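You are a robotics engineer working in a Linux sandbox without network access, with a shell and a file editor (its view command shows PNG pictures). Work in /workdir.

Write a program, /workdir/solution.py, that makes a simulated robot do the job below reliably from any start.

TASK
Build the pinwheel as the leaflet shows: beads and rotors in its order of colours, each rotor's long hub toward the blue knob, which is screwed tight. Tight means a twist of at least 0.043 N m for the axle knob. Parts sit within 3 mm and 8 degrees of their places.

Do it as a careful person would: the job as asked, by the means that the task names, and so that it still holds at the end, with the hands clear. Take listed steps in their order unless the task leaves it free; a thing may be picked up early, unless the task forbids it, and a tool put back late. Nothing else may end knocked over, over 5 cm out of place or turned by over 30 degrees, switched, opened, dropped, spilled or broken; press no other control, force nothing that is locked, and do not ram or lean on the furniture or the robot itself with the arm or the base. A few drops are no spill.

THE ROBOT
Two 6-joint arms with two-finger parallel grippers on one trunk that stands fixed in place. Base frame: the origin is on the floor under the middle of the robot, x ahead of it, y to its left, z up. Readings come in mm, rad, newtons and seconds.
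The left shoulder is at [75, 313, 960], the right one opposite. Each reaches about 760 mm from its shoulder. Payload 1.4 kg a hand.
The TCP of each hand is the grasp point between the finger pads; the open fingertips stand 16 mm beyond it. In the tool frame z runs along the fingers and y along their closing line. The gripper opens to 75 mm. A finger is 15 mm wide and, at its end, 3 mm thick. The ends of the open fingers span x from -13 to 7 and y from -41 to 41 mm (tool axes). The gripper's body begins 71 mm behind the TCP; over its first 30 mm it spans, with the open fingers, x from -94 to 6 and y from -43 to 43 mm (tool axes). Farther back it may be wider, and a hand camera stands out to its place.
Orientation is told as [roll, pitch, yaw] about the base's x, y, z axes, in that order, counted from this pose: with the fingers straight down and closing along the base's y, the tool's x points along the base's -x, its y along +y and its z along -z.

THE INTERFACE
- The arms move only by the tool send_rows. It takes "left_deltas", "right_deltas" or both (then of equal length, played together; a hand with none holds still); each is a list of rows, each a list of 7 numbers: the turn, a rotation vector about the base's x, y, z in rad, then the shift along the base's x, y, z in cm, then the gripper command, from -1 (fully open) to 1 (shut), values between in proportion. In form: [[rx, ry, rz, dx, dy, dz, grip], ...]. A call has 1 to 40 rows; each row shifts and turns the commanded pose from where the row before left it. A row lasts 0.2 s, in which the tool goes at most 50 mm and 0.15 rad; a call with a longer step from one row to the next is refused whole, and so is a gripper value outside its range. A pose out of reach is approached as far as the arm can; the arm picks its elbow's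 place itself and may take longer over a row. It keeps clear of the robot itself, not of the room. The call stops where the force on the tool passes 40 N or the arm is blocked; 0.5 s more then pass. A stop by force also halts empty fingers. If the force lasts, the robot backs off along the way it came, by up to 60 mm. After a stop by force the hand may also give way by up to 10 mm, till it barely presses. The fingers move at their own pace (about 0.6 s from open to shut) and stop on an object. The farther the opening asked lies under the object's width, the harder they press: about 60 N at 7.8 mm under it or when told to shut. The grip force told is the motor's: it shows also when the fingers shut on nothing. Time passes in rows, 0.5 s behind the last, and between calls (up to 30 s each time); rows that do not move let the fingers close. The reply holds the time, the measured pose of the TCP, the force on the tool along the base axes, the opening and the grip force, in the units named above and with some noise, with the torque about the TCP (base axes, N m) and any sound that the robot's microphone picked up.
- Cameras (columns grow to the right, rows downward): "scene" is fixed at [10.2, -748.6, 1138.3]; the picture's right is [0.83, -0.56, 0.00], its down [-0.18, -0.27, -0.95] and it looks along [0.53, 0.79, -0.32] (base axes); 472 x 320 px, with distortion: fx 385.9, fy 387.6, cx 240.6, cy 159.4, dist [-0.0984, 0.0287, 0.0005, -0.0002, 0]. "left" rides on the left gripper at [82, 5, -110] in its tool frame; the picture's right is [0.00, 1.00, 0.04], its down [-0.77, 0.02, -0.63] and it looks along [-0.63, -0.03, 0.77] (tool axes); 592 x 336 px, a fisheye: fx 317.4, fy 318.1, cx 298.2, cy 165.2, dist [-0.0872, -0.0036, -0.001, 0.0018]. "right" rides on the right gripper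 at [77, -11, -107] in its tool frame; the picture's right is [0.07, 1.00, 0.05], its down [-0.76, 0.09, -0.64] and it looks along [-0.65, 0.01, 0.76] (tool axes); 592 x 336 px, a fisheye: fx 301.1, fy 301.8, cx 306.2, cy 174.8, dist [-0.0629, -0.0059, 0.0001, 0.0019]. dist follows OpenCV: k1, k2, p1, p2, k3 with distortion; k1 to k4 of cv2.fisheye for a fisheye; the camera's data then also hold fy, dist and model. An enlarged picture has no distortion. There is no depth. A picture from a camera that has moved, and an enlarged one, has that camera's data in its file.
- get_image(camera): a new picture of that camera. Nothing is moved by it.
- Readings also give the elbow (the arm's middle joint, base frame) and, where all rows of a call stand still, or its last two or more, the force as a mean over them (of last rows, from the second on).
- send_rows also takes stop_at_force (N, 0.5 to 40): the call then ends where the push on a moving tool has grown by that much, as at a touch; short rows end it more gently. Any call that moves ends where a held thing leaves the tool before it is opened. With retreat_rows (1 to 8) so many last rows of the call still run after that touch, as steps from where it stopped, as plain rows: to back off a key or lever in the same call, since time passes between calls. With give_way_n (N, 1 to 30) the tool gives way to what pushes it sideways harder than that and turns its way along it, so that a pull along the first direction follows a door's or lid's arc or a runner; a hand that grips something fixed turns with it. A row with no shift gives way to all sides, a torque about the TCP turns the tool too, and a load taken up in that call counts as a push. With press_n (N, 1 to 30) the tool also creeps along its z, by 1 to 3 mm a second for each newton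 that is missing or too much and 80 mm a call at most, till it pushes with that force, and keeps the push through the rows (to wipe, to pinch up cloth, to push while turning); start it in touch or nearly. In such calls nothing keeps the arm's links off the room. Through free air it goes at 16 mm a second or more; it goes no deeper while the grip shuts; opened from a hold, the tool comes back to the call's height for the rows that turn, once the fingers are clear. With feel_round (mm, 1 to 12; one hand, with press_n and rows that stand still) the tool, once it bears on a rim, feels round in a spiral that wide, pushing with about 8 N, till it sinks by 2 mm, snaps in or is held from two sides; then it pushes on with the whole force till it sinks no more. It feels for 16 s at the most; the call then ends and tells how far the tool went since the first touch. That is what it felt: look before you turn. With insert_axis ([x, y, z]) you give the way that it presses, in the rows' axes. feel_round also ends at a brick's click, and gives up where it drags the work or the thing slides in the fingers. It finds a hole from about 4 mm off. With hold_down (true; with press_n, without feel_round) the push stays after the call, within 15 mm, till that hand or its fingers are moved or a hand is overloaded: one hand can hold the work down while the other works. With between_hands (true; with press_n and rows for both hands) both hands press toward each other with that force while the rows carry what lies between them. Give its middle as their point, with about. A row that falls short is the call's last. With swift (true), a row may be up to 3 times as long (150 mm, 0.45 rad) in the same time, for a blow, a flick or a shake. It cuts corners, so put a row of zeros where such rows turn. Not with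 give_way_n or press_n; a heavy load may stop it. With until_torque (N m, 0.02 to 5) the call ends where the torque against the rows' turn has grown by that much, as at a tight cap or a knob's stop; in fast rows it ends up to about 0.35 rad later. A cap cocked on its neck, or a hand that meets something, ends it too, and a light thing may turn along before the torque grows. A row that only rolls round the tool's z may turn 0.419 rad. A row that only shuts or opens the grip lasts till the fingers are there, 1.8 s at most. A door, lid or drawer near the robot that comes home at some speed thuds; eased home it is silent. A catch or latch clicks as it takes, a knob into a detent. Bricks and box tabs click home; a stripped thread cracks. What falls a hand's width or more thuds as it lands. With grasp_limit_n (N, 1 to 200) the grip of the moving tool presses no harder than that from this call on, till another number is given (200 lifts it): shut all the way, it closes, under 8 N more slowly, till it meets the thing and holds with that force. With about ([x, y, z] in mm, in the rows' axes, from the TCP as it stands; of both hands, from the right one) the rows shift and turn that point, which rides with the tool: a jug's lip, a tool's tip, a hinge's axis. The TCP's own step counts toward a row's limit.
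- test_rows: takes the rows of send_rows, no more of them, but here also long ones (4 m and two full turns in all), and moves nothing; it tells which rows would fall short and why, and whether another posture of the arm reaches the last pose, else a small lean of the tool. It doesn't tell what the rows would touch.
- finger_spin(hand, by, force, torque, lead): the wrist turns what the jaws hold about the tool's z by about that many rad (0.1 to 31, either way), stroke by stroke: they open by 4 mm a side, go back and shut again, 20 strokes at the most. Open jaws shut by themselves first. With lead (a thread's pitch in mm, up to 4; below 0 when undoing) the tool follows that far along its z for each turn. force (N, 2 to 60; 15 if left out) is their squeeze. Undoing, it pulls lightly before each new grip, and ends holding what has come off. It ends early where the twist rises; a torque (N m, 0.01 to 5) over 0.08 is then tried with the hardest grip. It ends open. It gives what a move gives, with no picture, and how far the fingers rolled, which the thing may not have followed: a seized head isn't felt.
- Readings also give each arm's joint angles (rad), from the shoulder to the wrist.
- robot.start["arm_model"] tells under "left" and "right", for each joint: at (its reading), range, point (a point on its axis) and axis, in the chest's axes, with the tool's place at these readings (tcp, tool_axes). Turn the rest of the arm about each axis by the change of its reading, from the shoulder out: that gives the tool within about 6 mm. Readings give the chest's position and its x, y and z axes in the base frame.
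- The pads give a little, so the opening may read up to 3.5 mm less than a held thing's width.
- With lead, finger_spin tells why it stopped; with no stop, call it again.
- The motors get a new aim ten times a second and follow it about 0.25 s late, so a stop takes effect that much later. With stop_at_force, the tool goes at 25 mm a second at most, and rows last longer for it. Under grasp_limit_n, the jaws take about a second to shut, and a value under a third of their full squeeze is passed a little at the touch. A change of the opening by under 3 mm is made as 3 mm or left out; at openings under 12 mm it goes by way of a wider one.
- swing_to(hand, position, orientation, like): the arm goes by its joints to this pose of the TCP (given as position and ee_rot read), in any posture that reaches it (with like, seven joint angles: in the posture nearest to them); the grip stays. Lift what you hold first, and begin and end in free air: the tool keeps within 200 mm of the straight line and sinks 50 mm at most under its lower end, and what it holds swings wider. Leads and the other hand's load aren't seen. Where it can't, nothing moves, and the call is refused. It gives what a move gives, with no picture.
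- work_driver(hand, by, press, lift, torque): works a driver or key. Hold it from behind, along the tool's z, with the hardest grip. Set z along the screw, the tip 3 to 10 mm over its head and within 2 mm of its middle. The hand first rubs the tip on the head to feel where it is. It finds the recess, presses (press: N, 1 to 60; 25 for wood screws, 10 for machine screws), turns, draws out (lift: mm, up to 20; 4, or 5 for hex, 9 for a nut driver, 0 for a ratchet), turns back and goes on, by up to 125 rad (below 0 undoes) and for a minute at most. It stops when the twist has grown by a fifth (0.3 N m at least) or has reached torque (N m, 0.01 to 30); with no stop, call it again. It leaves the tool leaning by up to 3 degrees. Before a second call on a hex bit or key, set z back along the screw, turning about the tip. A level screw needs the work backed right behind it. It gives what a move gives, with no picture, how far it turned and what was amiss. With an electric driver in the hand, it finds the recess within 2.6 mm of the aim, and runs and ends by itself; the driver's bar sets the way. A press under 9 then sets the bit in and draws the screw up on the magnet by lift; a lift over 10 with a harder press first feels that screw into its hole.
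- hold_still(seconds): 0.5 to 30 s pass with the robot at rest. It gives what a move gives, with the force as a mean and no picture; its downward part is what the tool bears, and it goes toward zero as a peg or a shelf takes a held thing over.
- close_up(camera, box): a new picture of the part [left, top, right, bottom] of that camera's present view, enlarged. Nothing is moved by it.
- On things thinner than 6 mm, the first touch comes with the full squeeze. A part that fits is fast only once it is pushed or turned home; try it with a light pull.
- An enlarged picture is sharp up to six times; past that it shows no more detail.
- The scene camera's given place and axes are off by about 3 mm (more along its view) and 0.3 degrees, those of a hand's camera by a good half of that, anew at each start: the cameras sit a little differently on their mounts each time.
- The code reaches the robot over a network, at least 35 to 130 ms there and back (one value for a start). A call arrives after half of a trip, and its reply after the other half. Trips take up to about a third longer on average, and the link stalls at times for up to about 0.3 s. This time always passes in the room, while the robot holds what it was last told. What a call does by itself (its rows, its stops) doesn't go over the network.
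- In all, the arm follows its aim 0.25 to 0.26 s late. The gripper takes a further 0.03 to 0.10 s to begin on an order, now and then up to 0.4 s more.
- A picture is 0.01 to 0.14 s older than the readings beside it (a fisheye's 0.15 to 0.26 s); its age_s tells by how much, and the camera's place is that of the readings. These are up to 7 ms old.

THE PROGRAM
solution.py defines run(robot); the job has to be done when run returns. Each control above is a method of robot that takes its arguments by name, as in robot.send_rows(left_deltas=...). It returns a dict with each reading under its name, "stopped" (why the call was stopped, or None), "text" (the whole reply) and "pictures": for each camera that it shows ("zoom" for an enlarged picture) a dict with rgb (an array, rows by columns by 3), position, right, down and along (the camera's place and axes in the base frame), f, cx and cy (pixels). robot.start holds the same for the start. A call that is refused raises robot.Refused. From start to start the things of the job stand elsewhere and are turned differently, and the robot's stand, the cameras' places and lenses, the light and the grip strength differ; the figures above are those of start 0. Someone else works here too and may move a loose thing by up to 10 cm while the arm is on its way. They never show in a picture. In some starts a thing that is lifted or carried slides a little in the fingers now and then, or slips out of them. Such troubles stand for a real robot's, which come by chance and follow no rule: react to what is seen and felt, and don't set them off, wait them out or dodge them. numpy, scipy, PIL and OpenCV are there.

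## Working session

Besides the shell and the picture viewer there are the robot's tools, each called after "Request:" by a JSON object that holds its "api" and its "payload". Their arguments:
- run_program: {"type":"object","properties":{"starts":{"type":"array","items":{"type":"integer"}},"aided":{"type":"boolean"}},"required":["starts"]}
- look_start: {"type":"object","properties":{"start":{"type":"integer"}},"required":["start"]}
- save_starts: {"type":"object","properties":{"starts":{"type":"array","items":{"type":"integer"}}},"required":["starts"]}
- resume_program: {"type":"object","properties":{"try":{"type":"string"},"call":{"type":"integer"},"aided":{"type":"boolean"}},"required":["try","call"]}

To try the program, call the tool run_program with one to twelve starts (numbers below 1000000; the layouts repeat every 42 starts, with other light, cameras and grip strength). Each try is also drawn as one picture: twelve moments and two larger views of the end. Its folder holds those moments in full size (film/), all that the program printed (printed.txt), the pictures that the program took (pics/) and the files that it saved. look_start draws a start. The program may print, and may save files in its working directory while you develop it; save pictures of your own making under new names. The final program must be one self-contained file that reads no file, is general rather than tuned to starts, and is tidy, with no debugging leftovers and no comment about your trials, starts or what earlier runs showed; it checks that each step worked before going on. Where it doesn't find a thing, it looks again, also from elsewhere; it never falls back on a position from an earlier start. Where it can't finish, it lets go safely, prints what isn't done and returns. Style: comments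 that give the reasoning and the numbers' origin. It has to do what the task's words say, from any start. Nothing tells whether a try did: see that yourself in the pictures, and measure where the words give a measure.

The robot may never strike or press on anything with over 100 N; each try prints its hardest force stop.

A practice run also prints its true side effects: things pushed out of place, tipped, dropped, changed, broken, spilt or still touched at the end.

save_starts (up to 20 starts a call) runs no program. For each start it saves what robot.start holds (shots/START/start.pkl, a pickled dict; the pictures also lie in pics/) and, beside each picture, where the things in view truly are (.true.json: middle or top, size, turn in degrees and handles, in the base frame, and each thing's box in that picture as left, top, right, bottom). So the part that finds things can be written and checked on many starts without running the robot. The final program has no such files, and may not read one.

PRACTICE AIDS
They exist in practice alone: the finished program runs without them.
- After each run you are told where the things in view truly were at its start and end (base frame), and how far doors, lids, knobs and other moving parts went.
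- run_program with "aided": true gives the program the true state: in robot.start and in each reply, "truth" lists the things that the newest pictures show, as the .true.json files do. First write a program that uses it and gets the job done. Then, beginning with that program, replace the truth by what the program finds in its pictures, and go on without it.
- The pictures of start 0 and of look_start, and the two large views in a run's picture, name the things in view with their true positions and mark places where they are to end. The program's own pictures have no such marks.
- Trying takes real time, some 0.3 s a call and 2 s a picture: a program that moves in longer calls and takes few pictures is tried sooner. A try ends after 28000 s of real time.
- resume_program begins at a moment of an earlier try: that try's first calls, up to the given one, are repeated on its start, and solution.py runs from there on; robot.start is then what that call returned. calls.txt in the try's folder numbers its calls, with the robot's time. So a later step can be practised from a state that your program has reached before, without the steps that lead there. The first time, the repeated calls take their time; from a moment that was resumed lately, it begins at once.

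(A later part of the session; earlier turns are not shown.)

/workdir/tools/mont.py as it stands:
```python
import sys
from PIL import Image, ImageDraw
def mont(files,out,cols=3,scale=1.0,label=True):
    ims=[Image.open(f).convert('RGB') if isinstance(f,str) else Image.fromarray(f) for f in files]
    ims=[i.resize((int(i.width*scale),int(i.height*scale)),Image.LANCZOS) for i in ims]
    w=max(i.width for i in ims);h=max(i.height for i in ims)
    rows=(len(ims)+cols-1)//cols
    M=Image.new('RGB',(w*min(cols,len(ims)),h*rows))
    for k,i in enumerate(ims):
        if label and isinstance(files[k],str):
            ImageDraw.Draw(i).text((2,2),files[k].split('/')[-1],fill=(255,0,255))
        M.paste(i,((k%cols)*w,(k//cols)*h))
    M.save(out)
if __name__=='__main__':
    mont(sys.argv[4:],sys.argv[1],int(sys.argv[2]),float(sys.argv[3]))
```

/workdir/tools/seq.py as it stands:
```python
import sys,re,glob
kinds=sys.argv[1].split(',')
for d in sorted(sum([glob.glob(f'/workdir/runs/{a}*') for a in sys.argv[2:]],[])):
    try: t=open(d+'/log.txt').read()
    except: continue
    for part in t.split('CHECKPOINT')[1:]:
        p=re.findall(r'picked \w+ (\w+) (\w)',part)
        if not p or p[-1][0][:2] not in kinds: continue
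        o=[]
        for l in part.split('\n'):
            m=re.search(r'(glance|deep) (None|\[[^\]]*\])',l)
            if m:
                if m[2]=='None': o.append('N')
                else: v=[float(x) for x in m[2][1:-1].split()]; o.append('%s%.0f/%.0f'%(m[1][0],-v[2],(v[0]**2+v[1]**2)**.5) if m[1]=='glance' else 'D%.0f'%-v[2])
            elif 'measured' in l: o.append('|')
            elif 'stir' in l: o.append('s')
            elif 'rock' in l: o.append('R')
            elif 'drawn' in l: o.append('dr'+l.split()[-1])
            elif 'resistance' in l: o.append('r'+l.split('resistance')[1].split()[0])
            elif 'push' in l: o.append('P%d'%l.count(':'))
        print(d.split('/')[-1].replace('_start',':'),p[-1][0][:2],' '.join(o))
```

Request:
{"api": "run_program", "payload": {"starts": [51,57,58,61,102,85,86,87,89,91,94,95]}}

```text
start 51: the program ran to its end; ended at 1739 s after 748 calls; force stops 0; side effects: none; picture: runs/053_start51/film.png
truly, at the start (base frame, mm): pinwheel foot middle [560.0, -10.0, 756.0], turned -159.0 degrees; square stick middle [448.0, 166.0, 758.0], turned -97.0 degrees; axle block middle [424.0, 236.0, 760.0], turned -103.0 degrees; pinwheel rotor middle [506.0, -226.0, 758.0], turned 169.0 degrees; large bead middle [520.0, 288.0, 760.0], turned -46.0 degrees; pinwheel rotor middle [400.0, -365.0, 758.0], turned 51.0 degrees; large bead middle [453.0, 340.0, 760.0], turned -61.0 degrees; pinwheel rotor middle [371.0, -236.0, 758.0], turned 64.0 degrees; large bead middle [419.0, 430.0, 755.0], turned -176.0 degrees; axle spacer middle [355.0, 305.0, 750.0], turned -11.0 degrees; axle spacer middle [323.0, 210.0, 750.0], turned 165.0 degrees; axle knob middle [522.0, -345.0, 752.0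], turned -135.0 degrees; stick parts tray middle [431.0, 252.0, 750.0], turned -88.0 degrees; rotor tray middle [462.0, -280.0, 748.0], turned -77.0 degrees
truly, at the end (base frame, mm): pinwheel foot middle [560.0, -10.0, 756.0], turned -159.0 degrees; square stick middle [559.0, -12.0, 842.0], turned -69.0 degrees; axle block middle [509.0, -33.0, 931.0], turned -69.0 degrees; pinwheel rotor middle [524.0, -27.0, 934.0], turned 112.0 degrees; large bead middle [559.0, -12.0, 847.0], turned -64.0 degrees; pinwheel rotor middle [500.0, -36.0, 933.0], turned -73.0 degrees; large bead middle [560.0, -11.0, 817.0], turned -68.0 degrees; pinwheel rotor middle [476.0, -45.0, 931.0], turned 107.0 degrees; large bead middle [560.0, -11.0, 787.0], turned 148.0 degrees; axle spacer middle [540.0, -20.0, 935.0], turned 107.0 degrees; axle spacer middle [460.0, -51.0, 930.0], turned -67.0 degrees; axle knob middle [449.0, -56.0, 930.0], turned -71.0 degrees; rotor tray middle [462.0, -280.0, 748.0], turned -77.0 degrees; stick parts tray middle [429.0, 252.0, 750.0], turned -88.0 degrees
[391  809] SAID the yellow spacer isn't seen at the brown block; starting that step afresh
[747 1731] SAID The pinwheel is built and its knob is tight.

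start 57: the program ran to its end; ended at 1751 s after 738 calls; force stops 0; side effects: none; picture: runs/053_start57/film.png
truly, at the start (base frame, mm): pinwheel foot middle [451.0, -118.0, 746.0], turned -157.0 degrees; square stick middle [388.0, 49.0, 748.0], turned 84.0 degrees; axle block middle [390.0, 115.0, 750.0], turned -97.0 degrees; pinwheel rotor middle [380.0, -338.0, 748.0], turned -16.0 degrees; large bead middle [586.0, 217.0, 745.0], turned -57.0 degrees; pinwheel rotor middle [274.0, -443.0, 748.0], turned 32.0 degrees; large bead middle [433.0, 300.0, 745.0], turned -41.0 degrees; pinwheel rotor middle [260.0, -323.0, 748.0], turned -168.0 degrees; large bead middle [352.0, 324.0, 745.0], turned 86.0 degrees; axle spacer middle [320.0, 83.0, 740.0], turned -155.0 degrees; axle spacer middle [324.0, 206.0, 740.0], turned -85.0 degrees; axle knob middle [478.0, -448.0, 742.0], turned 28.0 degrees; stick parts tray middle [387.0, 139.0, 740.0], turned -97.0 degrees; rotor tray middle [345.0, -394.0, 738.0], turned -87.0 degrees; pinwheel leaflet middle [693.0, -100.0, 863.0], turned -96.0 degrees
truly, at the end (base frame, mm): pinwheel foot middle [451.0, -118.0, 746.0], turned -157.0 degrees; square stick middle [450.0, -119.0, 831.0], turned 23.0 degrees; axle block middle [400.0, -141.0, 919.0], turned -67.0 degrees; pinwheel rotor middle [416.0, -134.0, 922.0], turned 116.0 degrees; large bead middle [450.0, -120.0, 836.0], turned -114.0 degrees; pinwheel rotor middle [392.0, -145.0, 921.0], turned -83.0 degrees; large bead middle [450.0, -119.0, 806.0], turned -66.0 degrees; pinwheel rotor middle [368.0, -155.0, 919.0], turned -67.0 degrees; large bead middle [451.0, -119.0, 777.0], turned -29.0 degrees; axle spacer middle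 [432.0, -128.0, 923.0], turned -63.0 degrees; axle spacer middle [352.0, -161.0, 918.0], turned -67.0 degrees; axle knob middle [342.0, -166.0, 918.0], turned -33.0 degrees; rotor tray middle [345.0, -394.0, 738.0], turned -87.0 degrees; stick parts tray middle [387.0, 139.0, 740.0], turned -97.0 degrees
[737 1745] SAID The pinwheel is built and its knob is tight.

start 58: the program ran to its end; ended at 1838 s after 760 calls; force stops 0; side effects: none; picture: runs/053_start58/film.png
truly, at the start (base frame, mm): pinwheel foot middle [478.0, 0.0, 751.0], turned 163.0 degrees; square stick middle [461.0, 167.0, 754.0], turned 111.0 degrees; axle block middle [444.0, 216.0, 757.0], turned -72.0 degrees; pinwheel rotor middle [522.0, -209.0, 753.0], turned -111.0 degrees; large bead middle [590.0, 351.0, 750.0], turned -14.0 degrees; pinwheel rotor middle [410.0, -386.0, 753.0], turned 94.0 degrees; large bead middle [444.0, 321.0, 756.0], turned -102.0 degrees; pinwheel rotor middle [397.0, -188.0, 753.0], turned -117.0 degrees; large bead middle [441.0, 407.0, 750.0], turned -178.0 degrees; axle spacer middle [430.0, 241.0, 746.0], turned 135.0 degrees; axle spacer middle [303.0, 165.0, 740.0], turned -87.0 degrees; axle knob middle [612.0, -370.0, 748.0], turned 168.0 degrees; rotor tray middle [484.0, -294.0, 743.0], turned -84.0 degrees; stick parts tray middle [431.0, 236.0, 747.0], turned -72.0 degrees
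truly, at the end (base frame, mm): pinwheel foot middle [478.0, 0.0, 751.0], turned 163.0 degrees; square stick middle [477.0, -1.0, 833.0], turned 163.0 degrees; axle block middle [462.0, -51.0, 918.0], turned -17.0 degrees; pinwheel rotor middle [467.0, -36.0, 921.0], turned -17.0 degrees; large bead middle [478.0, -1.0, 838.0], turned 27.0 degrees; pinwheel rotor middle [459.0, -59.0, 920.0], turned -144.0 degrees; large bead middle [478.0, 0.0, 809.0], turned -60.0 degrees; pinwheel rotor middle [452.0, -83.0, 919.0], turned -19.0 degrees; large bead middle [478.0, 0.0, 781.0], turned -149.0 degrees; axle spacer middle [447.0, -99.0, 918.0], turned -13.0 degrees; axle spacer middle [471.0, -19.0, 922.0], turned 164.0 degrees; axle knob middle [444.0, -110.0, 918.0], turned -20.0 degrees; stick parts tray middle [431.0, 236.0, 747.0], turned -72.0 degrees; rotor tray middle [484.0, -294.0, 743.0], turned -84.0 degrees
[570 1239] SAID the yellow spacer isn't where it was; starting that step afresh
[759 1830] SAID The pinwheel is built and its knob is tight.

start 61: the program ran to its end; ended at 1759 s after 703 calls; force stops 0; side effects: none; picture: runs/053_start61/film.png
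truly, at the start (base frame, mm): pinwheel foot middle [461.0, 12.0, 762.0], turned -25.0 degrees; square stick middle [425.0, 148.0, 764.0], turned 83.0 degrees; axle block middle [438.0, 208.0, 766.0], turned -97.0 degrees; pinwheel rotor middle [479.0, -245.0, 764.0], turned -148.0 degrees; large bead middle [516.0, 270.0, 766.0], turned 177.0 degrees; pinwheel rotor middle [353.0, -379.0, 764.0], turned -145.0 degrees; large bead middle [438.0, 411.0, 761.0], turned -38.0 degrees; pinwheel rotor middle [308.0, -277.0, 765.0], turned -68.0 degrees; large bead middle [315.0, 415.0, 761.0], turned 137.0 degrees; axle spacer middle [358.0, 231.0, 756.0], turned 66.0 degrees; axle spacer middle [341.0, 203.0, 756.0], turned 65.0 degrees; axle knob middle [430.0, -424.0, 758.0], turned 139.0 degrees; stick parts tray middle [435.0, 232.0, 757.0], turned -97.0 degrees; rotor tray middle [410.0, -304.0, 754.0], turned -91.0 degrees
truly, at the end (base frame, mm): pinwheel foot middle [460.0, 13.0, 762.0], turned -25.0 degrees; square stick middle [460.0, 11.0, 845.0], turned 65.0 degrees; pinwheel rotor middle [445.0, -22.0, 934.0], turned 155.0 degrees; large bead middle [460.0, 11.0, 850.0], turned -164.0 degrees; pinwheel rotor middle [434.0, -45.0, 933.0], turned 151.0 degrees; large bead middle [460.0, 12.0, 821.0], turned -130.0 degrees; pinwheel rotor middle [423.0, -67.0, 931.0], turned -26.0 degrees; large bead middle [460.0, 12.0, 792.0], turned 17.0 degrees; axle spacer middle [416.0, -83.0, 930.0], turned -21.0 degrees; axle knob middle [411.0, -93.0, 930.0], turned 16.0 degrees; rotor tray middle [410.0, -304.0, 754.0], turned -91.0 degrees; stick parts tray middle [434.0, 231.0, 757.0], turned -96.0 degrees
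[702 1751] SAID The pinwheel is built and its knob is tight.

start 102: the program ran to its end; ended at 1852 s after 797 calls; force stops 0; side effects: none; picture: runs/053_start102/film.png
truly, at the start (base frame, mm): pinwheel foot middle [512.0, 55.0, 753.0], turned 167.0 degrees; square stick middle [460.0, 211.0, 756.0], turned 100.0 degrees; axle block middle [473.0, 275.0, 758.0], turned -80.0 degrees; pinwheel rotor middle [577.0, -154.0, 755.0], turned -80.0 degrees; large bead middle [614.0, 418.0, 752.0], turned 161.0 degrees; pinwheel rotor middle [484.0, -306.0, 755.0], turned 112.0 degrees; large bead middle [387.0, 462.0, 752.0], turned 55.0 degrees; pinwheel rotor middle [441.0, -160.0, 755.0], turned -6.0 degrees; large bead middle [391.0, 391.0, 757.0], turned 41.0 degrees; axle spacer middle [325.0, 201.0, 742.0], turned -51.0 degrees; axle spacer middle [392.0, 243.0, 747.0], turned -135.0 degrees; axle knob middle [659.0, -249.0, 750.0], turned 133.0 degrees; stick parts tray middle [462.0, 298.0, 748.0], turned -80.0 degrees; rotor tray middle [552.0, -215.0, 746.0], turned -80.0 degrees
truly, at the end (base frame, mm): pinwheel foot middle [512.0, 55.0, 753.0], turned 167.0 degrees; square stick middle [513.0, 53.0, 833.0], turned 167.0 degrees; axle block middle [502.0, 3.0, 916.0], turned -13.0 degrees; pinwheel rotor middle [506.0, 19.0, 919.0], turned -27.0 degrees; large bead middle [513.0, 53.0, 837.0], turned 167.0 degrees; pinwheel rotor middle [500.0, -5.0, 917.0], turned -9.0 degrees; large bead middle [512.0, 54.0, 810.0], turned 78.0 degrees; pinwheel rotor middle [495.0, -29.0, 916.0], turned 167.0 degrees; large bead middle [512.0, 55.0, 782.0], turned -67.0 degrees; axle spacer middle [491.0, -44.0, 915.0],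 turned 171.0 degrees; axle knob middle [489.0, -55.0, 915.0], turned 174.0 degrees; stick parts tray middle [461.0, 298.0, 748.0], turned -80.0 degrees; rotor tray middle [552.0, -215.0, 746.0], turned -80.0 degrees
[586 1233] SAID the yellow spacer isn't where it was; starting that step afresh
[796 1848] SAID The pinwheel is built and its knob is tight.

start 85: the program ran to its end; ended at 1845 s after 745 calls; force stops 0; side effects: none; picture: runs/053_start85/film.png
truly, at the start (base frame, mm): pinwheel foot middle [411.0, -30.0, 757.0], turned -44.0 degrees; square stick middle [382.0, 133.0, 757.0], turned 93.0 degrees; axle block middle [382.0, 176.0, 762.0], turned -76.0 degrees; pinwheel rotor middle [527.0, -226.0, 760.0], turned 8.0 degrees; large bead middle [407.0, 261.0, 761.0], turned -143.0 degrees; pinwheel rotor middle [446.0, -392.0, 760.0], turned -55.0 degrees; large bead middle [283.0, 374.0, 756.0], turned 47.0 degrees; pinwheel rotor middle [361.0, -264.0, 760.0], turned -94.0 degrees; large bead middle [277.0, 292.0, 761.0], turned 120.0 degrees; axle spacer middle [209.0, 195.0, 746.0], turned 92.0 degrees; axle spacer middle [350.0, 224.0, 751.0], turned 178.0 degrees; axle knob middle [514.0, -351.0, 754.0], turned -178.0 degrees; stick parts tray middle [369.0, 200.0, 752.0], turned -76.0 degrees; rotor tray middle [486.0, -308.0, 749.0], turned -79.0 degrees; pinwheel leaflet middle [713.0, 53.0, 874.0], turned -73.0 degrees
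truly, at the end (base frame, mm): pinwheel foot middle [411.0, -30.0, 757.0], turned -44.0 degrees; square stick middle [411.0, -32.0, 842.0], turned 46.0 degrees; axle block middle [374.0, -72.0, 931.0], turned -44.0 degrees; pinwheel rotor middle [386.0, -60.0, 934.0], turned -44.0 degrees; large bead middle [411.0, -33.0, 847.0], turned -98.0 degrees; pinwheel rotor middle [368.0, -79.0, 933.0], turned 139.0 degrees; large bead middle [411.0, -32.0, 818.0], turned -81.0 degrees; pinwheel rotor middle [350.0, -97.0, 931.0], turned -62.0 degrees; large bead middle [411.0, -31.0, 788.0], turned 161.0 degrees; axle spacer middle [338.0, -110.0, 930.0], turned 137.0 degrees; axle knob middle [330.0, -118.0, 931.0], turned -43.0 degrees; rotor tray middle [486.0, -308.0, 749.0], turned -79.0 degrees; stick parts tray middle [368.0, 200.0, 752.0], turned -76.0 degrees
[509 1109] SAID the yellow spacer isn't where it was; starting that step afresh
[744 1840] SAID The pinwheel is built and its knob is tight.

start 86: the program ran to its end; ended at 1860 s after 746 calls; force stops 0; side effects: none; picture: runs/053_start86/film.png
truly, at the start (base frame, mm): pinwheel foot middle [418.0, -98.0, 752.0], turned 151.0 degrees; square stick middle [402.0, 34.0, 754.0], turned 81.0 degrees; axle block middle [374.0, 96.0, 756.0], turned 68.0 degrees; pinwheel rotor middle [504.0, -305.0, 754.0], turned 44.0 degrees; large bead middle [537.0, 183.0, 751.0], turned 170.0 degrees; pinwheel rotor middle [365.0, -461.0, 754.0], turned 108.0 degrees; large bead middle [355.0, 309.0, 751.0], turned 109.0 degrees; pinwheel rotor middle [346.0, -308.0, 754.0], turned -138.0 degrees; large bead middle [285.0, 235.0, 756.0], turned -42.0 degrees; axle spacer middle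 [232.0, 99.0, 741.0], turned 117.0 degrees; axle spacer middle [264.0, 37.0, 746.0], turned 103.0 degrees; axle knob middle [612.0, -459.0, 743.0], turned -86.0 degrees; stick parts tray middle [380.0, 136.0, 746.0], turned -85.0 degrees; rotor tray middle [440.0, -369.0, 744.0], turned -89.0 degrees; pinwheel leaflet middle [710.0, -37.0, 869.0], turned -83.0 degrees
truly, at the end (base frame, mm): pinwheel foot middle [418.0, -98.0, 752.0], turned 151.0 degrees; axle block middle [394.0, -147.0, 921.0], turned -28.0 degrees; pinwheel rotor middle [402.0, -133.0, 924.0], turned 149.0 degrees; large bead middle [419.0, -100.0, 839.0], turned 119.0 degrees; pinwheel rotor middle [390.0, -155.0, 922.0], turned 156.0 degrees; large bead middle [418.0, -100.0, 811.0], turned 147.0 degrees; pinwheel rotor middle [378.0, -177.0, 921.0], turned -31.0 degrees; large bead middle [419.0, -99.0, 782.0], turned -72.0 degrees; axle spacer middle [370.0, -192.0, 920.0], turned 149.0 degrees; axle knob middle [365.0, -202.0, 920.0], turned 143.0 degrees; rotor tray middle [440.0, -369.0, 744.0], turned -89.0 degrees; stick parts tray middle [388.0, 152.0, 746.0], turned -87.0 degrees
[514 1129] SAID the fingers missed the yellow spacer; starting that step afresh
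[745 1852] SAID The pinwheel is built and its knob is tight.

start 87: the program ran to its end; ended at 1811 s after 713 calls; force stops 0; side effects: none; picture: runs/053_start87/film.png
truly, at the start (base frame, mm): pinwheel foot middle [527.0, -79.0, 762.0], turned -138.0 degrees; square stick middle [484.0, 90.0, 765.0], turned -75.0 degrees; axle block middle [452.0, 151.0, 768.0], turned -109.0 degrees; pinwheel rotor middle [591.0, -259.0, 764.0], turned -129.0 degrees; large bead middle [580.0, 345.0, 761.0], turned 14.0 degrees; pinwheel rotor middle [509.0, -399.0, 764.0], turned -56.0 degrees; large bead middle [445.0, 261.0, 766.0], turned 139.0 degrees; pinwheel rotor middle [451.0, -252.0, 764.0], turned 21.0 degrees; large bead middle [359.0, 352.0, 761.0], turned 72.0 degrees; axle spacer middle [336.0, 220.0, 756.0], turned -6.0 degrees; axle spacer middle [369.0, 117.0, 756.0], turned 68.0 degrees; axle knob middle [594.0, -391.0, 758.0], turned -38.0 degrees; stick parts tray middle [452.0, 178.0, 757.0], turned -70.0 degrees; rotor tray middle [555.0, -328.0, 754.0], turned -80.0 degrees
truly, at the end (base frame, mm): pinwheel foot middle [527.0, -78.0, 762.0], turned -138.0 degrees; square stick middle [527.0, -80.0, 843.0], turned 42.0 degrees; axle block middle [489.0, -116.0, 927.0], turned -48.0 degrees; pinwheel rotor middle [501.0, -105.0, 931.0], turned -66.0 degrees; large bead middle [527.0, -80.0, 848.0], turned -39.0 degrees; pinwheel rotor middle [483.0, -121.0, 929.0], turned 135.0 degrees; large bead middle [527.0, -79.0, 819.0], turned 152.0 degrees; pinwheel rotor middle [465.0, -138.0, 928.0], turned 132.0 degrees; large bead middle [527.0, -79.0, 791.0], turned -26.0 degrees; axle spacer middle [452.0, -149.0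, 927.0], turned -52.0 degrees; axle spacer middle [513.0, -93.0, 931.0], turned 130.0 degrees; axle knob middle [444.0, -157.0, 927.0], turned 143.0 degrees; rotor tray middle [555.0, -328.0, 754.0], turned -80.0 degrees; stick parts tray middle [452.0, 178.0, 757.0], turned -70.0 degrees
[ 33   77] SAID the left camera doesn't see the foot well enough to calibrate its arm; calibrating afresh
[712 1805] SAID The pinwheel is built and its knob is tight.

start 89: the program ran to its end; ended at 1825 s after 779 calls; force stops 0; side effects: none; picture: runs/053_start89/film.png
truly, at the start (base frame, mm): pinwheel foot middle [485.0, 85.0, 751.0], turned -21.0 degrees; square stick middle [477.0, 258.0, 753.0], turned -81.0 degrees; axle block middle [477.0, 310.0, 755.0], turned -80.0 degrees; pinwheel rotor middle [562.0, -120.0, 754.0], turned -2.0 degrees; large bead middle [542.0, 414.0, 755.0], turned -31.0 degrees; pinwheel rotor middle [446.0, -262.0, 754.0], turned -19.0 degrees; large bead middle [348.0, 496.0, 750.0], turned 144.0 degrees; pinwheel rotor middle [414.0, -131.0, 754.0], turned -108.0 degrees; large bead middle [428.0, 506.0, 750.0], turned 77.0 degrees; axle spacer middle [384.0, 347.0, 745.0], turned -131.0 degrees; axle spacer middle [395.0, 279.0, 745.0], turned -43.0 degrees; axle knob middle [745.0, -259.0, 743.0], turned -21.0 degrees; stick parts tray middle [465.0, 333.0, 746.0], turned -80.0 degrees; rotor tray middle [537.0, -202.0, 744.0], turned -76.0 degrees
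truly, at the end (base frame, mm): pinwheel foot middle [485.0, 85.0, 751.0], turned -21.0 degrees; square stick middle [484.0, 83.0, 833.0], turned -111.0 degrees; axle block middle [466.0, 34.0, 918.0], turned -21.0 degrees; pinwheel rotor middle [472.0, 50.0, 921.0], turned 160.0 degrees; large bead middle [485.0, 83.0, 838.0], turned -68.0 degrees; pinwheel rotor middle [463.0, 27.0, 919.0], turned -17.0 degrees; large bead middle [485.0, 84.0, 809.0], turned 15.0 degrees; pinwheel rotor middle [454.0, 3.0, 918.0], turned -23.0 degrees; large bead middle [485.0, 84.0, 781.0], turned 55.0 degrees; axle spacer middle [448.0, -13.0, 917.0], turned -17.0 degrees; axle spacer middle [478.0, 66.0, 922.0], turned 140.0 degrees; axle knob middle [445.0, -23.0, 917.0], turned 61.0 degrees; stick parts tray middle [466.0, 334.0, 746.0], turned -80.0 degrees; rotor tray middle [537.0, -202.0, 744.0], turned -76.0 degrees
[557 1195] SAID the yellow spacer isn't where it was; starting that step afresh
[778 1818] SAID The pinwheel is built and its knob is tight.

start 91: the program ran to its end; ended at 2616 s after 1170 calls; force stops 0; side effects: pinwheel spacer1 on the floor; picture: runs/053_start91/film.png
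truly, at the start (base frame, mm): pinwheel foot middle [587.0, -46.0, 756.0], turned -60.0 degrees; square stick middle [462.0, 116.0, 757.0], turned 88.0 degrees; axle block middle [464.0, 168.0, 762.0], turned -81.0 degrees; pinwheel rotor middle [586.0, -267.0, 758.0], turned 19.0 degrees; large bead middle [601.0, 277.0, 755.0], turned 150.0 degrees; pinwheel rotor middle [459.0, -364.0, 758.0], turned 104.0 degrees; large bead middle [433.0, 272.0, 761.0], turned 114.0 degrees; pinwheel rotor middle [447.0, -234.0, 758.0], turned -113.0 degrees; large bead middle [298.0, 187.0, 755.0], turned 136.0 degrees; axle spacer middle [316.0, 118.0, 745.0], turned -30.0 degrees; axle spacer middle [350.0, 114.0, 751.0], turned 31.0 degrees; axle knob middle [650.0, -360.0, 753.0], turned -129.0 degrees; stick parts tray middle [454.0, 191.0, 752.0], turned -81.0 degrees; rotor tray middle [540.0, -310.0, 749.0], turned -91.0 degrees
truly, at the end (base frame, mm): pinwheel foot middle [593.0, -23.0, 756.0], turned -71.0 degrees; square stick middle [592.0, -24.0, 837.0], turned 110.0 degrees; axle block middle [363.0, 280.0, 791.0], turned -44.0 degrees; pinwheel rotor middle [372.0, 293.0, 798.0], turned -62.0 degrees; large bead middle [591.0, -24.0, 842.0], turned 74.0 degrees; pinwheel rotor middle [348.0, 263.0, 789.0], turned 172.0 degrees; large bead middle [592.0, -23.0, 814.0], turned 115.0 degrees; pinwheel rotor middle [301.0, 207.0, 754.0], turned -1.0 degrees; large bead middle [593.0, -23.0, 785.0], turned 113.0 degrees; axle knob middle [538.0, -308.0, 753.0], turned 176.0 degrees; rotor tray middle [540.0, -312.0, 749.0], turned -91.0 degrees; stick parts tray middle [455.0, 191.0, 752.0], turned -81.0 degrees
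truly, parts that move: brown carton back bottom flap turns from 90 (shut) to 0 (open) degrees: 0 at the start, 0 to 0 on the way, 0 at the end; brown carton right bottom flap turns from 90 (shut) to 0 (open) degrees: -0 at the start, -0 to -0 on the way, -0 at the end
[378  817] SAID the brown block isn't seen at the wooden stick; starting that step afresh
[590 1263] SAID the yellow spacer isn't where it was; starting that step afresh
[616 1323] SAID the fingers missed the yellow spacer; starting that step afresh
[639 1373] SAID the fingers missed the yellow spacer; starting that step afresh
[661 1421] SAID the fingers missed the yellow spacer; starting that step afresh
[684 1477] SAID the fingers missed the yellow spacer; starting that step afresh
[707 1530] SAID the fingers missed the yellow spacer; starting that step afresh
[828 1789] SAID the blue knob isn't seen at the brown block; starting that step afresh
[866 1880] SAID the blue knob isn't seen at the brown block; starting that step afresh
[902 1970] SAID the blue knob isn't seen at the brown block; starting that step afresh
[1012 2199] SAID the blue knob isn't seen at the brown block; starting that step afresh
[1048 2287] SAID the blue knob isn't seen at the brown block; starting that step afresh
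[1085 2390] SAID the blue knob isn't seen at the brown block; starting that step afresh
[1122 2489] SAID the blue knob isn't seen at the brown block; starting that step afresh
[1160 2580] SAID the blue knob isn't seen at the brown block; starting that step afresh
[1169 2610] SAID The pinwheel isn't finished: the blue knob couldn't be fitted. Fitted so far: wooden stick, green bead, white bead, orange bead, brown block, yellow spacer, orange rotor, white rotor, green rotor, yellow spacer; all other parts are still to be fitted.

start 94: the program ran to its end; ended at 2046 s after 860 calls; force stops 0; side effects: none; picture: runs/053_start94/film.png
truly, at the start (base frame, mm): pinwheel foot middle [465.0, -66.0, 763.0], turned -148.0 degrees; square stick middle [401.0, 138.0, 764.0], turned -71.0 degrees; axle block middle [385.0, 205.0, 766.0], turned -71.0 degrees; pinwheel rotor middle [508.0, -251.0, 764.0], turned -41.0 degrees; large bead middle [495.0, 400.0, 762.0], turned 50.0 degrees; pinwheel rotor middle [407.0, -419.0, 764.0], turned 152.0 degrees; large bead middle [373.0, 281.0, 766.0], turned 140.0 degrees; pinwheel rotor middle [366.0, -309.0, 765.0], turned -43.0 degrees; large bead middle [316.0, 401.0, 762.0], turned 54.0 degrees; axle spacer middle [244.0, 237.0, 756.0], turned 156.0 degrees; axle spacer middle [269.0, 160.0, 756.0], turned 2.0 degrees; axle knob middle [658.0, -280.0, 754.0], turned -131.0 degrees; stick parts tray middle [370.0, 228.0, 756.0], turned -71.0 degrees; rotor tray middle [478.0, -320.0, 754.0], turned -78.0 degrees; pinwheel leaflet middle [720.0, 64.0, 879.0], turned -80.0 degrees
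truly, at the end (base frame, mm): pinwheel foot middle [463.0, -63.0, 763.0], turned -149.0 degrees; square stick middle [462.0, -63.0, 848.0], turned -149.0 degrees; axle block middle [432.0, -17.0, 936.0], turned -149.0 degrees; pinwheel rotor middle [441.0, -31.0, 940.0], turned 31.0 degrees; large bead middle [462.0, -62.0, 853.0], turned -17.0 degrees; pinwheel rotor middle [428.0, -9.0, 938.0], turned 34.0 degrees; large bead middle [462.0, -63.0, 823.0], turned 156.0 degrees; pinwheel rotor middle [414.0, 13.0, 937.0], turned 17.0 degrees; large bead middle [463.0, -63.0, 793.0], turned -98.0 degrees; axle spacer middle [450.0, -46.0, 941.0], turned 29.0 degrees; axle spacer middle [405.0, 28.0, 936.0], turned -164.0 degrees; axle knob middle [399.0, 38.0, 936.0], turned -137.0 degrees; rotor tray middle [478.0, -320.0, 754.0], turned -78.0 degrees; stick parts tray middle [370.0, 225.0, 756.0], turned -71.0 degrees
[859 2040] SAID The pinwheel is built and its knob is tight.

start 95: the program ran to its end; ended at 1867 s after 769 calls; force stops 0; side effects: none; picture: runs/053_start95/film.png
truly, at the start (base frame, mm): pinwheel foot middle [475.0, -106.0, 753.0], turned 62.0 degrees; square stick middle [427.0, 45.0, 752.0], turned -78.0 degrees; axle block middle [422.0, 93.0, 756.0], turned 84.0 degrees; pinwheel rotor middle [481.0, -330.0, 755.0], turned 16.0 degrees; large bead middle [535.0, 228.0, 757.0], turned -148.0 degrees; pinwheel rotor middle [397.0, -480.0, 755.0], turned 44.0 degrees; large bead middle [351.0, 294.0, 752.0], turned 135.0 degrees; pinwheel rotor middle [357.0, -355.0, 756.0], turned 112.0 degrees; large bead middle [259.0, 211.0, 752.0], turned -11.0 degrees; axle spacer middle [327.0, 61.0, 746.0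], turned 151.0 degrees; axle spacer middle [394.0, 173.0, 746.0], turned 175.0 degrees; axle knob middle [477.0, -443.0, 749.0], turned 154.0 degrees; stick parts tray middle [435.0, 122.0, 747.0], turned -90.0 degrees; rotor tray middle [463.0, -397.0, 745.0], turned -84.0 degrees
truly, at the end (base frame, mm): pinwheel foot middle [474.0, -108.0, 753.0], turned 62.0 degrees; square stick middle [474.0, -109.0, 836.0], turned 152.0 degrees; axle block middle [449.0, -157.0, 923.0], turned -28.0 degrees; pinwheel rotor middle [457.0, -142.0, 926.0], turned 150.0 degrees; large bead middle [474.0, -109.0, 841.0], turned -118.0 degrees; pinwheel rotor middle [445.0, -165.0, 925.0], turned -44.0 degrees; large bead middle [474.0, -109.0, 812.0], turned 152.0 degrees; pinwheel rotor middle [433.0, -187.0, 924.0], turned -24.0 degrees; large bead middle [474.0, -108.0, 783.0], turned -37.0 degrees; axle spacer middle [425.0, -202.0, 923.0], turned 156.0 degrees; axle knob middle [420.0, -212.0, 923.0], turned 38.0 degrees; rotor tray middle [463.0, -397.0, 745.0], turned -84.0 degrees; stick parts tray middle [435.0, 122.0, 747.0], turned -90.0 degrees
[576 1223] SAID the yellow spacer isn't where it was; starting that step afresh
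[768 1863] SAID The pinwheel is built and its knob is tight.
```

```bash
cd /workdir && python tools/seq.py kn 053 && python tools/seq.py sp 053 | cut -c1-200; cat tools/pick.sh
```

```text
053:102 kn | g5/1 dr10.5 r35 r19 r-10 r-41 r30 r111 r221
053:51 kn | g4/8 s N dr8.0 r-5 r48 r25 r67 r152
053:57 kn | g5/5 dr8.5 r-20 r-2 r91 r186
053:58 kn | g0/3 s g5/0 dr12.0 r34 r3 r93 r203
053:61 kn | g0/1 s g4/2 dr11.5 r35 r-3 r27 r116 r176
053:85 kn | g-0/2 s g4/0 dr11.5 r73 r45 r50 r36 r-7 r-15 r20 r88 r199
053:86 kn | g3/0 dr9.5 r-23 r8 r31 r47 r-8 r29 r50 r18 r19 r139 r162
053:87 kn | g4/3 dr10.0 r16 r-15 r28 r4 r13 r66 r218
053:89 kn | g2/5 s g2/4 dr10.0 r10 r40 r-1 r14 r218 r130
053:91 kn | g0/5 s g0/7 dr0.5 | N s N dr1.0 | N s N dr0.0
053:94 kn | g2/2 dr10.5 r24 r-18 r-2 r18 r4 r29 r73 r-3 r68 r-36 r178 r220
053:95 kn | N s g5/0 dr9.0 r43 r11 r-32 r9 r65 r165
053:102 sp | g2/5 s g5/5 D19
053:102 sp | g4/3 D18
053:51 sp | g4/1 D18
053:51 sp | g4/1 D18
053:57 sp | g0/2 s g5/3 D18
053:57 sp | g3/3 D18
053:58 sp | g4/0 D18
053:58 sp | g2/4 s g4/4 D10 R D18
053:61 sp | g0/2 s g2/4 D18
053:61 sp | g3/1 D18
053:85 sp | g-1/4 s g4/1 D10 R D18
053:85 sp | g3/1 D18
053:86 sp | g2/2 D17
053:86 sp | g4/1 D18
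053:87 sp | g4/6 D18
053:87 sp | g3/0 D16
053:89 sp | g4/2 D19
053:89 sp | g2/6 s g2/5 | g4/1 D17
053:91 sp | g3/1 D17
053:91 sp | g3/1 D18
053:94 sp | g3/3 D17
053:94 sp | g5/1 D19
053:95 sp | g3/1 D17
053:95 sp | g2/2 D19
pick(){ ls $1/f*_$2.jpg | awk -F/ -v a=$3 -v b=$4 '{n=substr($2,2,4)+0; if(n>=a&&n<=b) print}' | head -${5:-99}; }
lg(){ awk -v a=$2 -v b=$3 '{n=substr($0,2,4)+0; if(n>=a&&n<=b) print}' $1/log.txt | cut -c1-${4:-140}; }
```

```bash
cd /workdir && cut -c1-210 runs/053_start91/log.txt | awk 'NR>1' | sed -n '1,140p'
```

```text
[ 90  214] find white bead False 6 [226.  185.8 740.2]
[159  367] [None, 'green', 'white', 'orange', 'brown', 'yellow', 'orange', 'white', 'green', 'yellow', 'blue']
[159  367] CHECKPOINT s0
[166  382] picked wooden stick left [  8.9   0.  115.5] [-1.  0.  0.] w 10.3 11.2 cost 3.3
[174  401]   measured host [ 0.4 -1.5  0. ] [-0.   0.3  0.1] grasp [ 0.4 -0.9  0.2] [ 0.  -1.1  0.5]
[183  412]   glance [-0.1 -0.2 -1.2] believed [-0.2  0.2 -1.6]
[199  445]   push 2:66.5 2:65.7 3:61.6 3:59.6 3:58.0 3:56.4 3:54.9 4:53.5 4:51.0 4:47.2 5:47.0 6:47.7 0:47.9
[205  457]   inspected wooden stick 23.840530868148676 [ -0.3  -1.  -23.8] want 23.2
[205  457] CHECKPOINT s1
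[215  480] picked green bead right [-10.6   0.   21.1] [ 0.8 -0.  -0.7] w 31.2 32.1 cost 3.1
[226  504]   measured host [-0.2  0.1  0.5] [ 0.1  0.  -0. ] grasp [-1.7 -1.  -0.3] [-0.1 -0.1  0.2]
[234  512]   glance [-0.   0.4 -4. ] believed [ 0.  -0.4 -3.5]
[237  516]   deep [  0.6  -0.1 -19.6] believed [  0.   -0.  -19.6]
[245  542]   inspected green bead 156.1671359251245 [  -1.1    0.1 -156.2] want 155.9
[245  542] CHECKPOINT s2
[254  558] picked white bead right [-8.8 -0.  23. ] [ 0.8 -0.  -0.7] w 31.0 32.1 cost 2.9
[263  581]   measured host [-1.1 -0.8 -0. ] [-0.1 -0.2  0. ] grasp [ 0.4 -0.8 -1.3] [-0.  -0.3  0. ]
[271  589]   glance [-0.7  0.8 -5.2] believed [-2.   0.2 -5.5]
[274  593]   deep [ -0.1   0.3 -19.2] believed [ -0.5  -0.1 -19.2]
[282  617]   inspected white bead 127.87288649187656 [  -0.7   -0.6 -127.9] want 127.6
[282  617] CHECKPOINT s3
[290  635] picked orange bead left [-7.8  0.  22.3] [ 0.8  0.  -0.6] w 31.2 32.1 cost 4.2
[298  657]   measured host [-0.8 -2.  -0.1] [ 1.  -0.3  0. ] grasp [-3.1 -1.9  1.2] [-0.2 -0.6  0.3]
[307  666]   glance [-3.8  2.6  0.2] believed [ 1.8  0.4 -1.2]
[307  666]      stir
[310  675]   glance [-1.5  4.7  0. ] believed [ 3.6  0.6 -0.8]
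[320  690]   measured host [ 1.1  1.1 -0.2] [-0.9  0.3 -0. ] grasp [-0.3  1.2 -0. ] [ 0.1  0.2 -0.1]
[328  698]   glance [ 0.9  1.2 -3.8] believed [-1.9 -0.4 -4. ]
[331  704]   deep [ -0.2  -0.2 -17.5] believed [  0.5  -0.1 -17.5]
[339  730]   inspected orange bead 98.86550982125391 [ -0.3   2.8 -98.9] want 99.4
[339  730] CHECKPOINT s4
[349  752] picked brown block left [ 3.3 -0.  24.3] [-0.3  0.  -0.9] w 23.8 24.6 cost 0.9
[361  778] picked brown block right [ 9.1  0.  21.7] [-0.7 -0.  -0.7] w 23.8 24.6 cost 3.2
[378  817] SAID the brown block isn't seen at the wooden stick; starting that step afresh
[395  869] picked brown block right [ 9.   0.  21.9] [-0.7  0.  -0.7] w 23.8 24.6 cost 3.2
[403  892]   measured host [1.3 0.3 0.8] [ 0.1  0.5 -0. ] grasp [-2.   0.3 -1.4] [ 0.4 -1.5 -0.1]
[412  902]   glance [ 1.2  1.4 -2.8] believed [-1.3  1.  -2.1]
[423  921]   push 2:18.7 2:16.6 2:14.4 2:13.2 3:10.6 3:9.0 3:9.0 4:8.5 5:8.8 0:9.2
[429  931]   inspected brown block 17.94093187781789 [  2.1   0.7 -17.9] want 17.6
[429  931] CHECKPOINT s5
[438  947] picked yellow spacer right [ 2.5 -0.  17.2] [-0.2 -0.  -1. ] w 13.9 15.1 cost 3.8
[447  974]   measured host [-0.7 -0.3  0.3] [1.8 1.6 0. ] grasp [ 1.3  0.  -0.7] [0.1 0.3 0. ]
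[456  983]   glance [ 1.4 -0.3 -2.8] believed [ 1.8 -0.4 -4.5]
[459  987]   deep [ -1.3   1.5 -17.4] believed [ -1.5  -0.8 -17.6]
[467 1009]   inspected yellow spacer 60.53242338802818 [ -1.6   1.8 -60.5] want 62.2
[467 1009] CHECKPOINT s6
[479 1028] picked orange rotor right [ 4.9 -0.  30.3] [-0.4 -0.  -0.9] w 17.8 18.9 cost 3.0
[490 1053]   measured host [0.  1.8 0.1] [ 0.5 -0.   0.2] grasp [ 3.1  0.7 -4.1] [0.5 0.  0.2]
[499 1062]   glance [ 1.4 -0.5 -4.8] believed [ 1.2  0.3 -4.3]
[502 1066]   deep [  0.8  -1.3 -18. ] believed [  1.1   0.4 -17.8]
[510 1091]   inspected orange rotor 89.86117083554791 [ -2.1   0.1 -89.9] want 91.0
[510 1091] CHECKPOINT s7
[519 1107] picked white rotor right [ 2.6 -0.  30. ] [-0.2 -0.  -1. ] w 17.3 18.9 cost 2.6
[527 1129]   measured host [ 0.8 -1.7 -1. ] [-0.3 -0.4 -0.2] grasp [ 1.7  0.2 -0.5] [ 0.5 -0.2  0.1]
[535 1137]   glance [ 1.1 -1.2 -3.1] believed [ 2.  -1.5 -3.7]
[538 1140]   deep [  0.1   0.8 -17.4] believed [  0.5  -0.  -18.2]
[546 1164]   inspected white rotor 61.18352891334558 [  0.4   1.9 -61.2] want 67.0
[546 1164] CHECKPOINT s8
[554 1182] picked green rotor right [ 2.5  0.  30.2] [-0.2  0.  -1. ] w 17.3 18.9 cost 2.7
[565 1210]   measured host [ 1.   2.6 -0.6] [-1.2 -1.   0. ] grasp [2.1 1.4 1.6] [ 0.1 -0.2  0. ]
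[574 1220]   glance [ 1.   1.8 -4. ] believed [ 1.9 -0.2 -3.7]
[577 1223]   deep [ -0.7   0.1 -17.5] believed [  0.9  -1.8 -16.9]
[585 1248]   inspected green rotor 37.41179015668308 [ -0.4  -1.3 -37.4] want 42.3
[585 1248] CHECKPOINT s9
[590 1263] SAID the yellow spacer isn't where it was; starting that step afresh
[603 1294] found again yellow spacer [350.7 115.2 745.5] z[  0.   0. 100.] was [316.9 121.1 740.1] z[  0.  -0. 100.]
[616 1323] SAID the fingers missed the yellow spacer; starting that step afresh
[629 1356] found again yellow spacer [354.  116.8 745.5] z[  0.   0. 100.] was [351.9 116.3 744.9] z[  0.  -0. 100.]
[639 1373] SAID the fingers missed the yellow spacer; starting that step afresh
[651 1400] found again yellow spacer [352.6 116.3 745.1] z[  0.   0. 100.] was [353.9 116.  745.7] z[  0.   0. 100.]
[661 1421] SAID the fingers missed the yellow spacer; starting that step afresh
[674 1451] found again yellow spacer [353.  103.2 744.9] z[  0.   0. 100.] was [353.8 116.2 745.3] z[  0.   0. 100.]
[684 1477] SAID the fingers missed the yellow spacer; starting that step afresh
[697 1510] found again yellow spacer [354.2 104.7 745.4] z[  0.   0. 100.] was [354.  104.1 744.8] z[  0.  -0. 100.]
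[707 1530] SAID the fingers missed the yellow spacer; starting that step afresh
[719 1557] found again yellow spacer [353.8 104.8 745.1] z[  0.   0. 100.] was [354.1 104.5 745.4] z[  0.   0. 100.]
[729 1577] picked yellow spacer left [-0.1 -0.  16.7] [ 0. -0. -1.] w 13.2 15.1 cost 7.2
[741 1612] picked yellow spacer right [ 3.   0.  18.7] [-0.2 -0.  -1. ] w 13.9 15.1 cost 4.4
[751 1633]   measured host [-1.6 -2.9 -0.3] [ 0.6  0.1 -0. ] grasp [-0.3  1.  -0.6] [0.4 0.2 0.1]
[760 1642]   glance [ 1.3 -0.4 -3.2] believed [ 3.7 -0.4 -4.8]
[763 1646]   deep [ -0.5  -0.4 -18.4] believed [  0.1  -1.2 -19.3]
[771 1668]   inspected yellow spacer 18.762819460013304 [ -1.2  -0.8 -18.8] want 18.6
[771 1668] CHECKPOINT s10
[780 1687] picked blue knob right [-6.5 -0.  18.2] [ 0.7 -0.  -0.7] w 23.5 25.2 cost 1.3
[793 1712] picked blue knob right [ 3.9  0.  20. ] [-0.3 -0.  -0.9] w 23.3 25.2 cost 2.9
[804 1740]   measured host [-0.1  0.1 -0.8] [-0.2 -0.1 -0.1] grasp [ 3.3 -1.3 -4.7] [-0.1  0.3 -0.1]
[815 1750]   glance [-4.9  0.4 -0.1] believed [-0.9 -0.8 -3. ]
[815 1750]      stir
[818 1758]   glance [-7.1  1.  -0.3] believed [-1.2 -0.3 -3.8]
[822 1769]   drawn 0.5
[828 1789] SAID the blue knob isn't seen at the brown block; starting that step afresh
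[830 1802] TEXT heard: thud, thud, thud
[849 1843] picked blue knob right [ 4.8 -0.  19.2] [-0.4 -0.  -0.9] w 23.3 25.2 cost 3.0
[866 1880] SAID the blue knob isn't seen at the brown block; starting that step afresh
[885 1931] picked blue knob right [ 3.2 -0.  19. ] [-0.3 -0.  -0.9] w 23.5 25.2 cost 3.1
[902 1970] SAID the blue knob isn't seen at the brown block; starting that step afresh
[921 2022] picked blue knob right [ 3.6  0.  21. ] [-0.3 -0.  -0.9] w 23.3 25.2 cost 3.0
[937 2058]   measured host [-4.6  1.2  0.6] [ 0.4  0.2 -1.4] grasp [0.1 1.6 1.6] [0.1 0.2 0. ]
[948 2069]   glance None believed [ 1.9 -0.6 -3.7]
[948 2069]      stir
[951 2078]   glance None believed [ 0.4  0.2 -5. ]
[955 2088]   drawn 1.0
[971 2121]   measured host [-2.5 -2.9 -5.3] [ 0.4 -1.3 -0.1] grasp [ 0.6 -0.1 -0.6] [ 0.1 -0.1  0. ]
[983 2133]   glance None believed [ 0.6  1.1 -3.2]
[983 2133]      stir
[986 2142]   glance None believed [ 0.2  1.3 -4. ]
[990 2152]   drawn 0.0
[1012 2199] SAID the blue knob isn't seen at the brown block; starting that step afresh
[1031 2251] picked blue knob right [ 3.   0.  19.7] [-0.3 -0.  -0.9] w 23.3 25.2 cost 3.0
[1048 2287] SAID the blue knob isn't seen at the brown block; starting that step afresh
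[1067 2342] picked blue knob right [ 2.9  0.  19.5] [-0.3  0.  -0.9] w 23.3 25.2 cost 3.0
[1085 2390] SAID the blue knob isn't seen at the brown block; starting that step afresh
[1105 2447] picked blue knob right [ 4.1  0.  20.5] [-0.3 -0.  -0.9] w 23.3 25.2 cost 3.0
[1122 2489] SAID the blue knob isn't seen at the brown block; starting that step afresh
[1140 2538] picked blue knob right [ 3.6 -0.  18.5] [-0.3 -0.  -0.9] w 23.3 25.2 cost 3.0
[1160 2580] SAID the blue knob isn't seen at the brown block; starting that step afresh
[1169 2610] Traceback (most recent call last):
  File "solution.py", line 2356, in build
    if not BLOB: return _build(room)
                        ~~~~~~^^^^^^
  File "solution.py", line 2196, in build
    mount(room, thing, host, depth)
    ~~~~~^^^^^^^^^^^^^^^^^^^^^^^^^^
  File "solution.py", line 2350, in mount
    def mount(room, *a): checkpoint('s%d' % (len(room.built) - 1), (room, list(ST))); _mount(room, *a)
                                                                                      ~~~~~~^^^^^^^^^^
  File "solution.py", line 2167, in mount
    raise Trouble(f"the {thing} couldn't be fitted")
<run_path>.Trouble: the blue knob couldn't be fitted

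[1169 2610] SAID The pinwheel isn't finished: the blue knob couldn't be fitted. Fitted so far: wooden stick, green bead, white bead, orange bead, brown block, yellow spacer, orange rotor, white rotor, green rot
[1170 2616] real 3574 s, cpu 178 s
```

View /workdir/runs/053_start91/film.png

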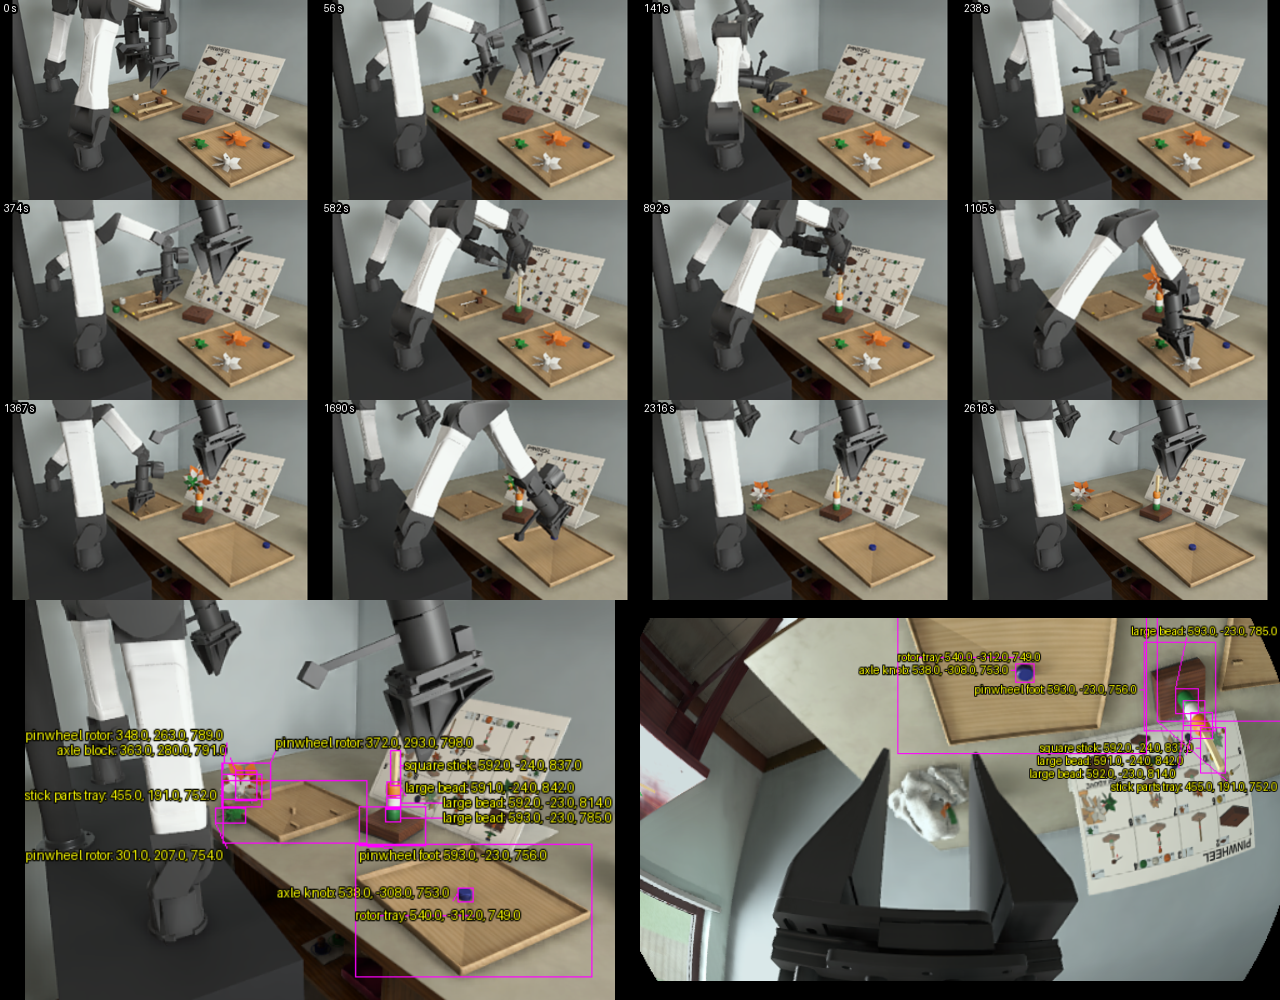

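```bash
cd /workdir/runs && source ../tools/pick.sh && ls 053_start91 | grep -E '^f0(79|8[0-3])' | tr '\n' ' '; cat /tmp/w.py; sed -n '800,835p' 053_start91/calls.txt | cut -c1-160; python ../tools/mont.py /tmp/m.jpg 4 0.55 $(ls 053_start91/f0{79[6-9],80*,81*,82*}_*.jpg 2>/dev/null | head -24)
```

```text
f0797_Block.jpg f0797_Knob.jpg f0798_Block.jpg f0800_Block.jpg f0800_Knob.jpg f0801_Block.jpg f0803_Block.jpg f0803_Knob.jpg f0804_Block.jpg f0814_Block.jpg f0814_Knob.jpg f0815_Block.jpg f0817_Block.jpg f0817_Knob.jpg f0818_Block.jpg f0837_Foot.jpg exec(open('/workdir/tools/lib.py').read())
import sys
run,cp,a,b=sys.argv[1:5]
L=pickle.load(open(f'runs/{run}/log.pkl','rb')); room=load_cp(run,cp); m=Block(Pose(*[t for t in L['things'] if 'block' in t[0]][0][1:])).mouth()
for n,side,st,aim,read,w in L['wrench']:
    if int(a)<=n<=int(b):
        arm=getattr(room,side); print(n,side[0],int(st),read,'aim-read',(1000*(aim-read)).round(),m.inv()(arm.tool(arm.true(read,0*read))(16*Z)).round(1),w[:3]@m.R,w[3:]@m.R)
800 1733.8 s close_up
801 1734.3 s close_up
802 1739.7 s send_rows
803 1740.2 s close_up
804 1740.7 s close_up
805 1742.0 s close_up
806 1742.5 s close_up
807 1743.6 s send_rows
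808 1744.6 s send_rows
809 1745.6 s send_rows
810 1746.8 s send_rows
811 1747.8 s send_rows
812 1748.8 s send_rows
813 1750.2 s send_rows
814 1750.7 s close_up
815 1751.2 s close_up
816 1758.5 s send_rows
817 1759.0 s close_up
818 1759.5 s close_up
819 1766.4 s send_rows
820 1769.0 s send_rows
821 1769.5 s close_up
822 1770.0 s close_up
823 1772.2 s send_rows
824 1780.8 s send_rows
825 1782.0 s send_rows
826 1784.8 s send_rows
827 1787.8 s send_rows
828 1788.8 s send_rows
829 1794.1 s send_rows
830 1801.6 s send_rows
831 1804.2 s send_rows
832 1806.1 s send_rows
833 1808.1 s send_rows
834 1813.7 s send_rows
835 1818.8 s send_rows
```

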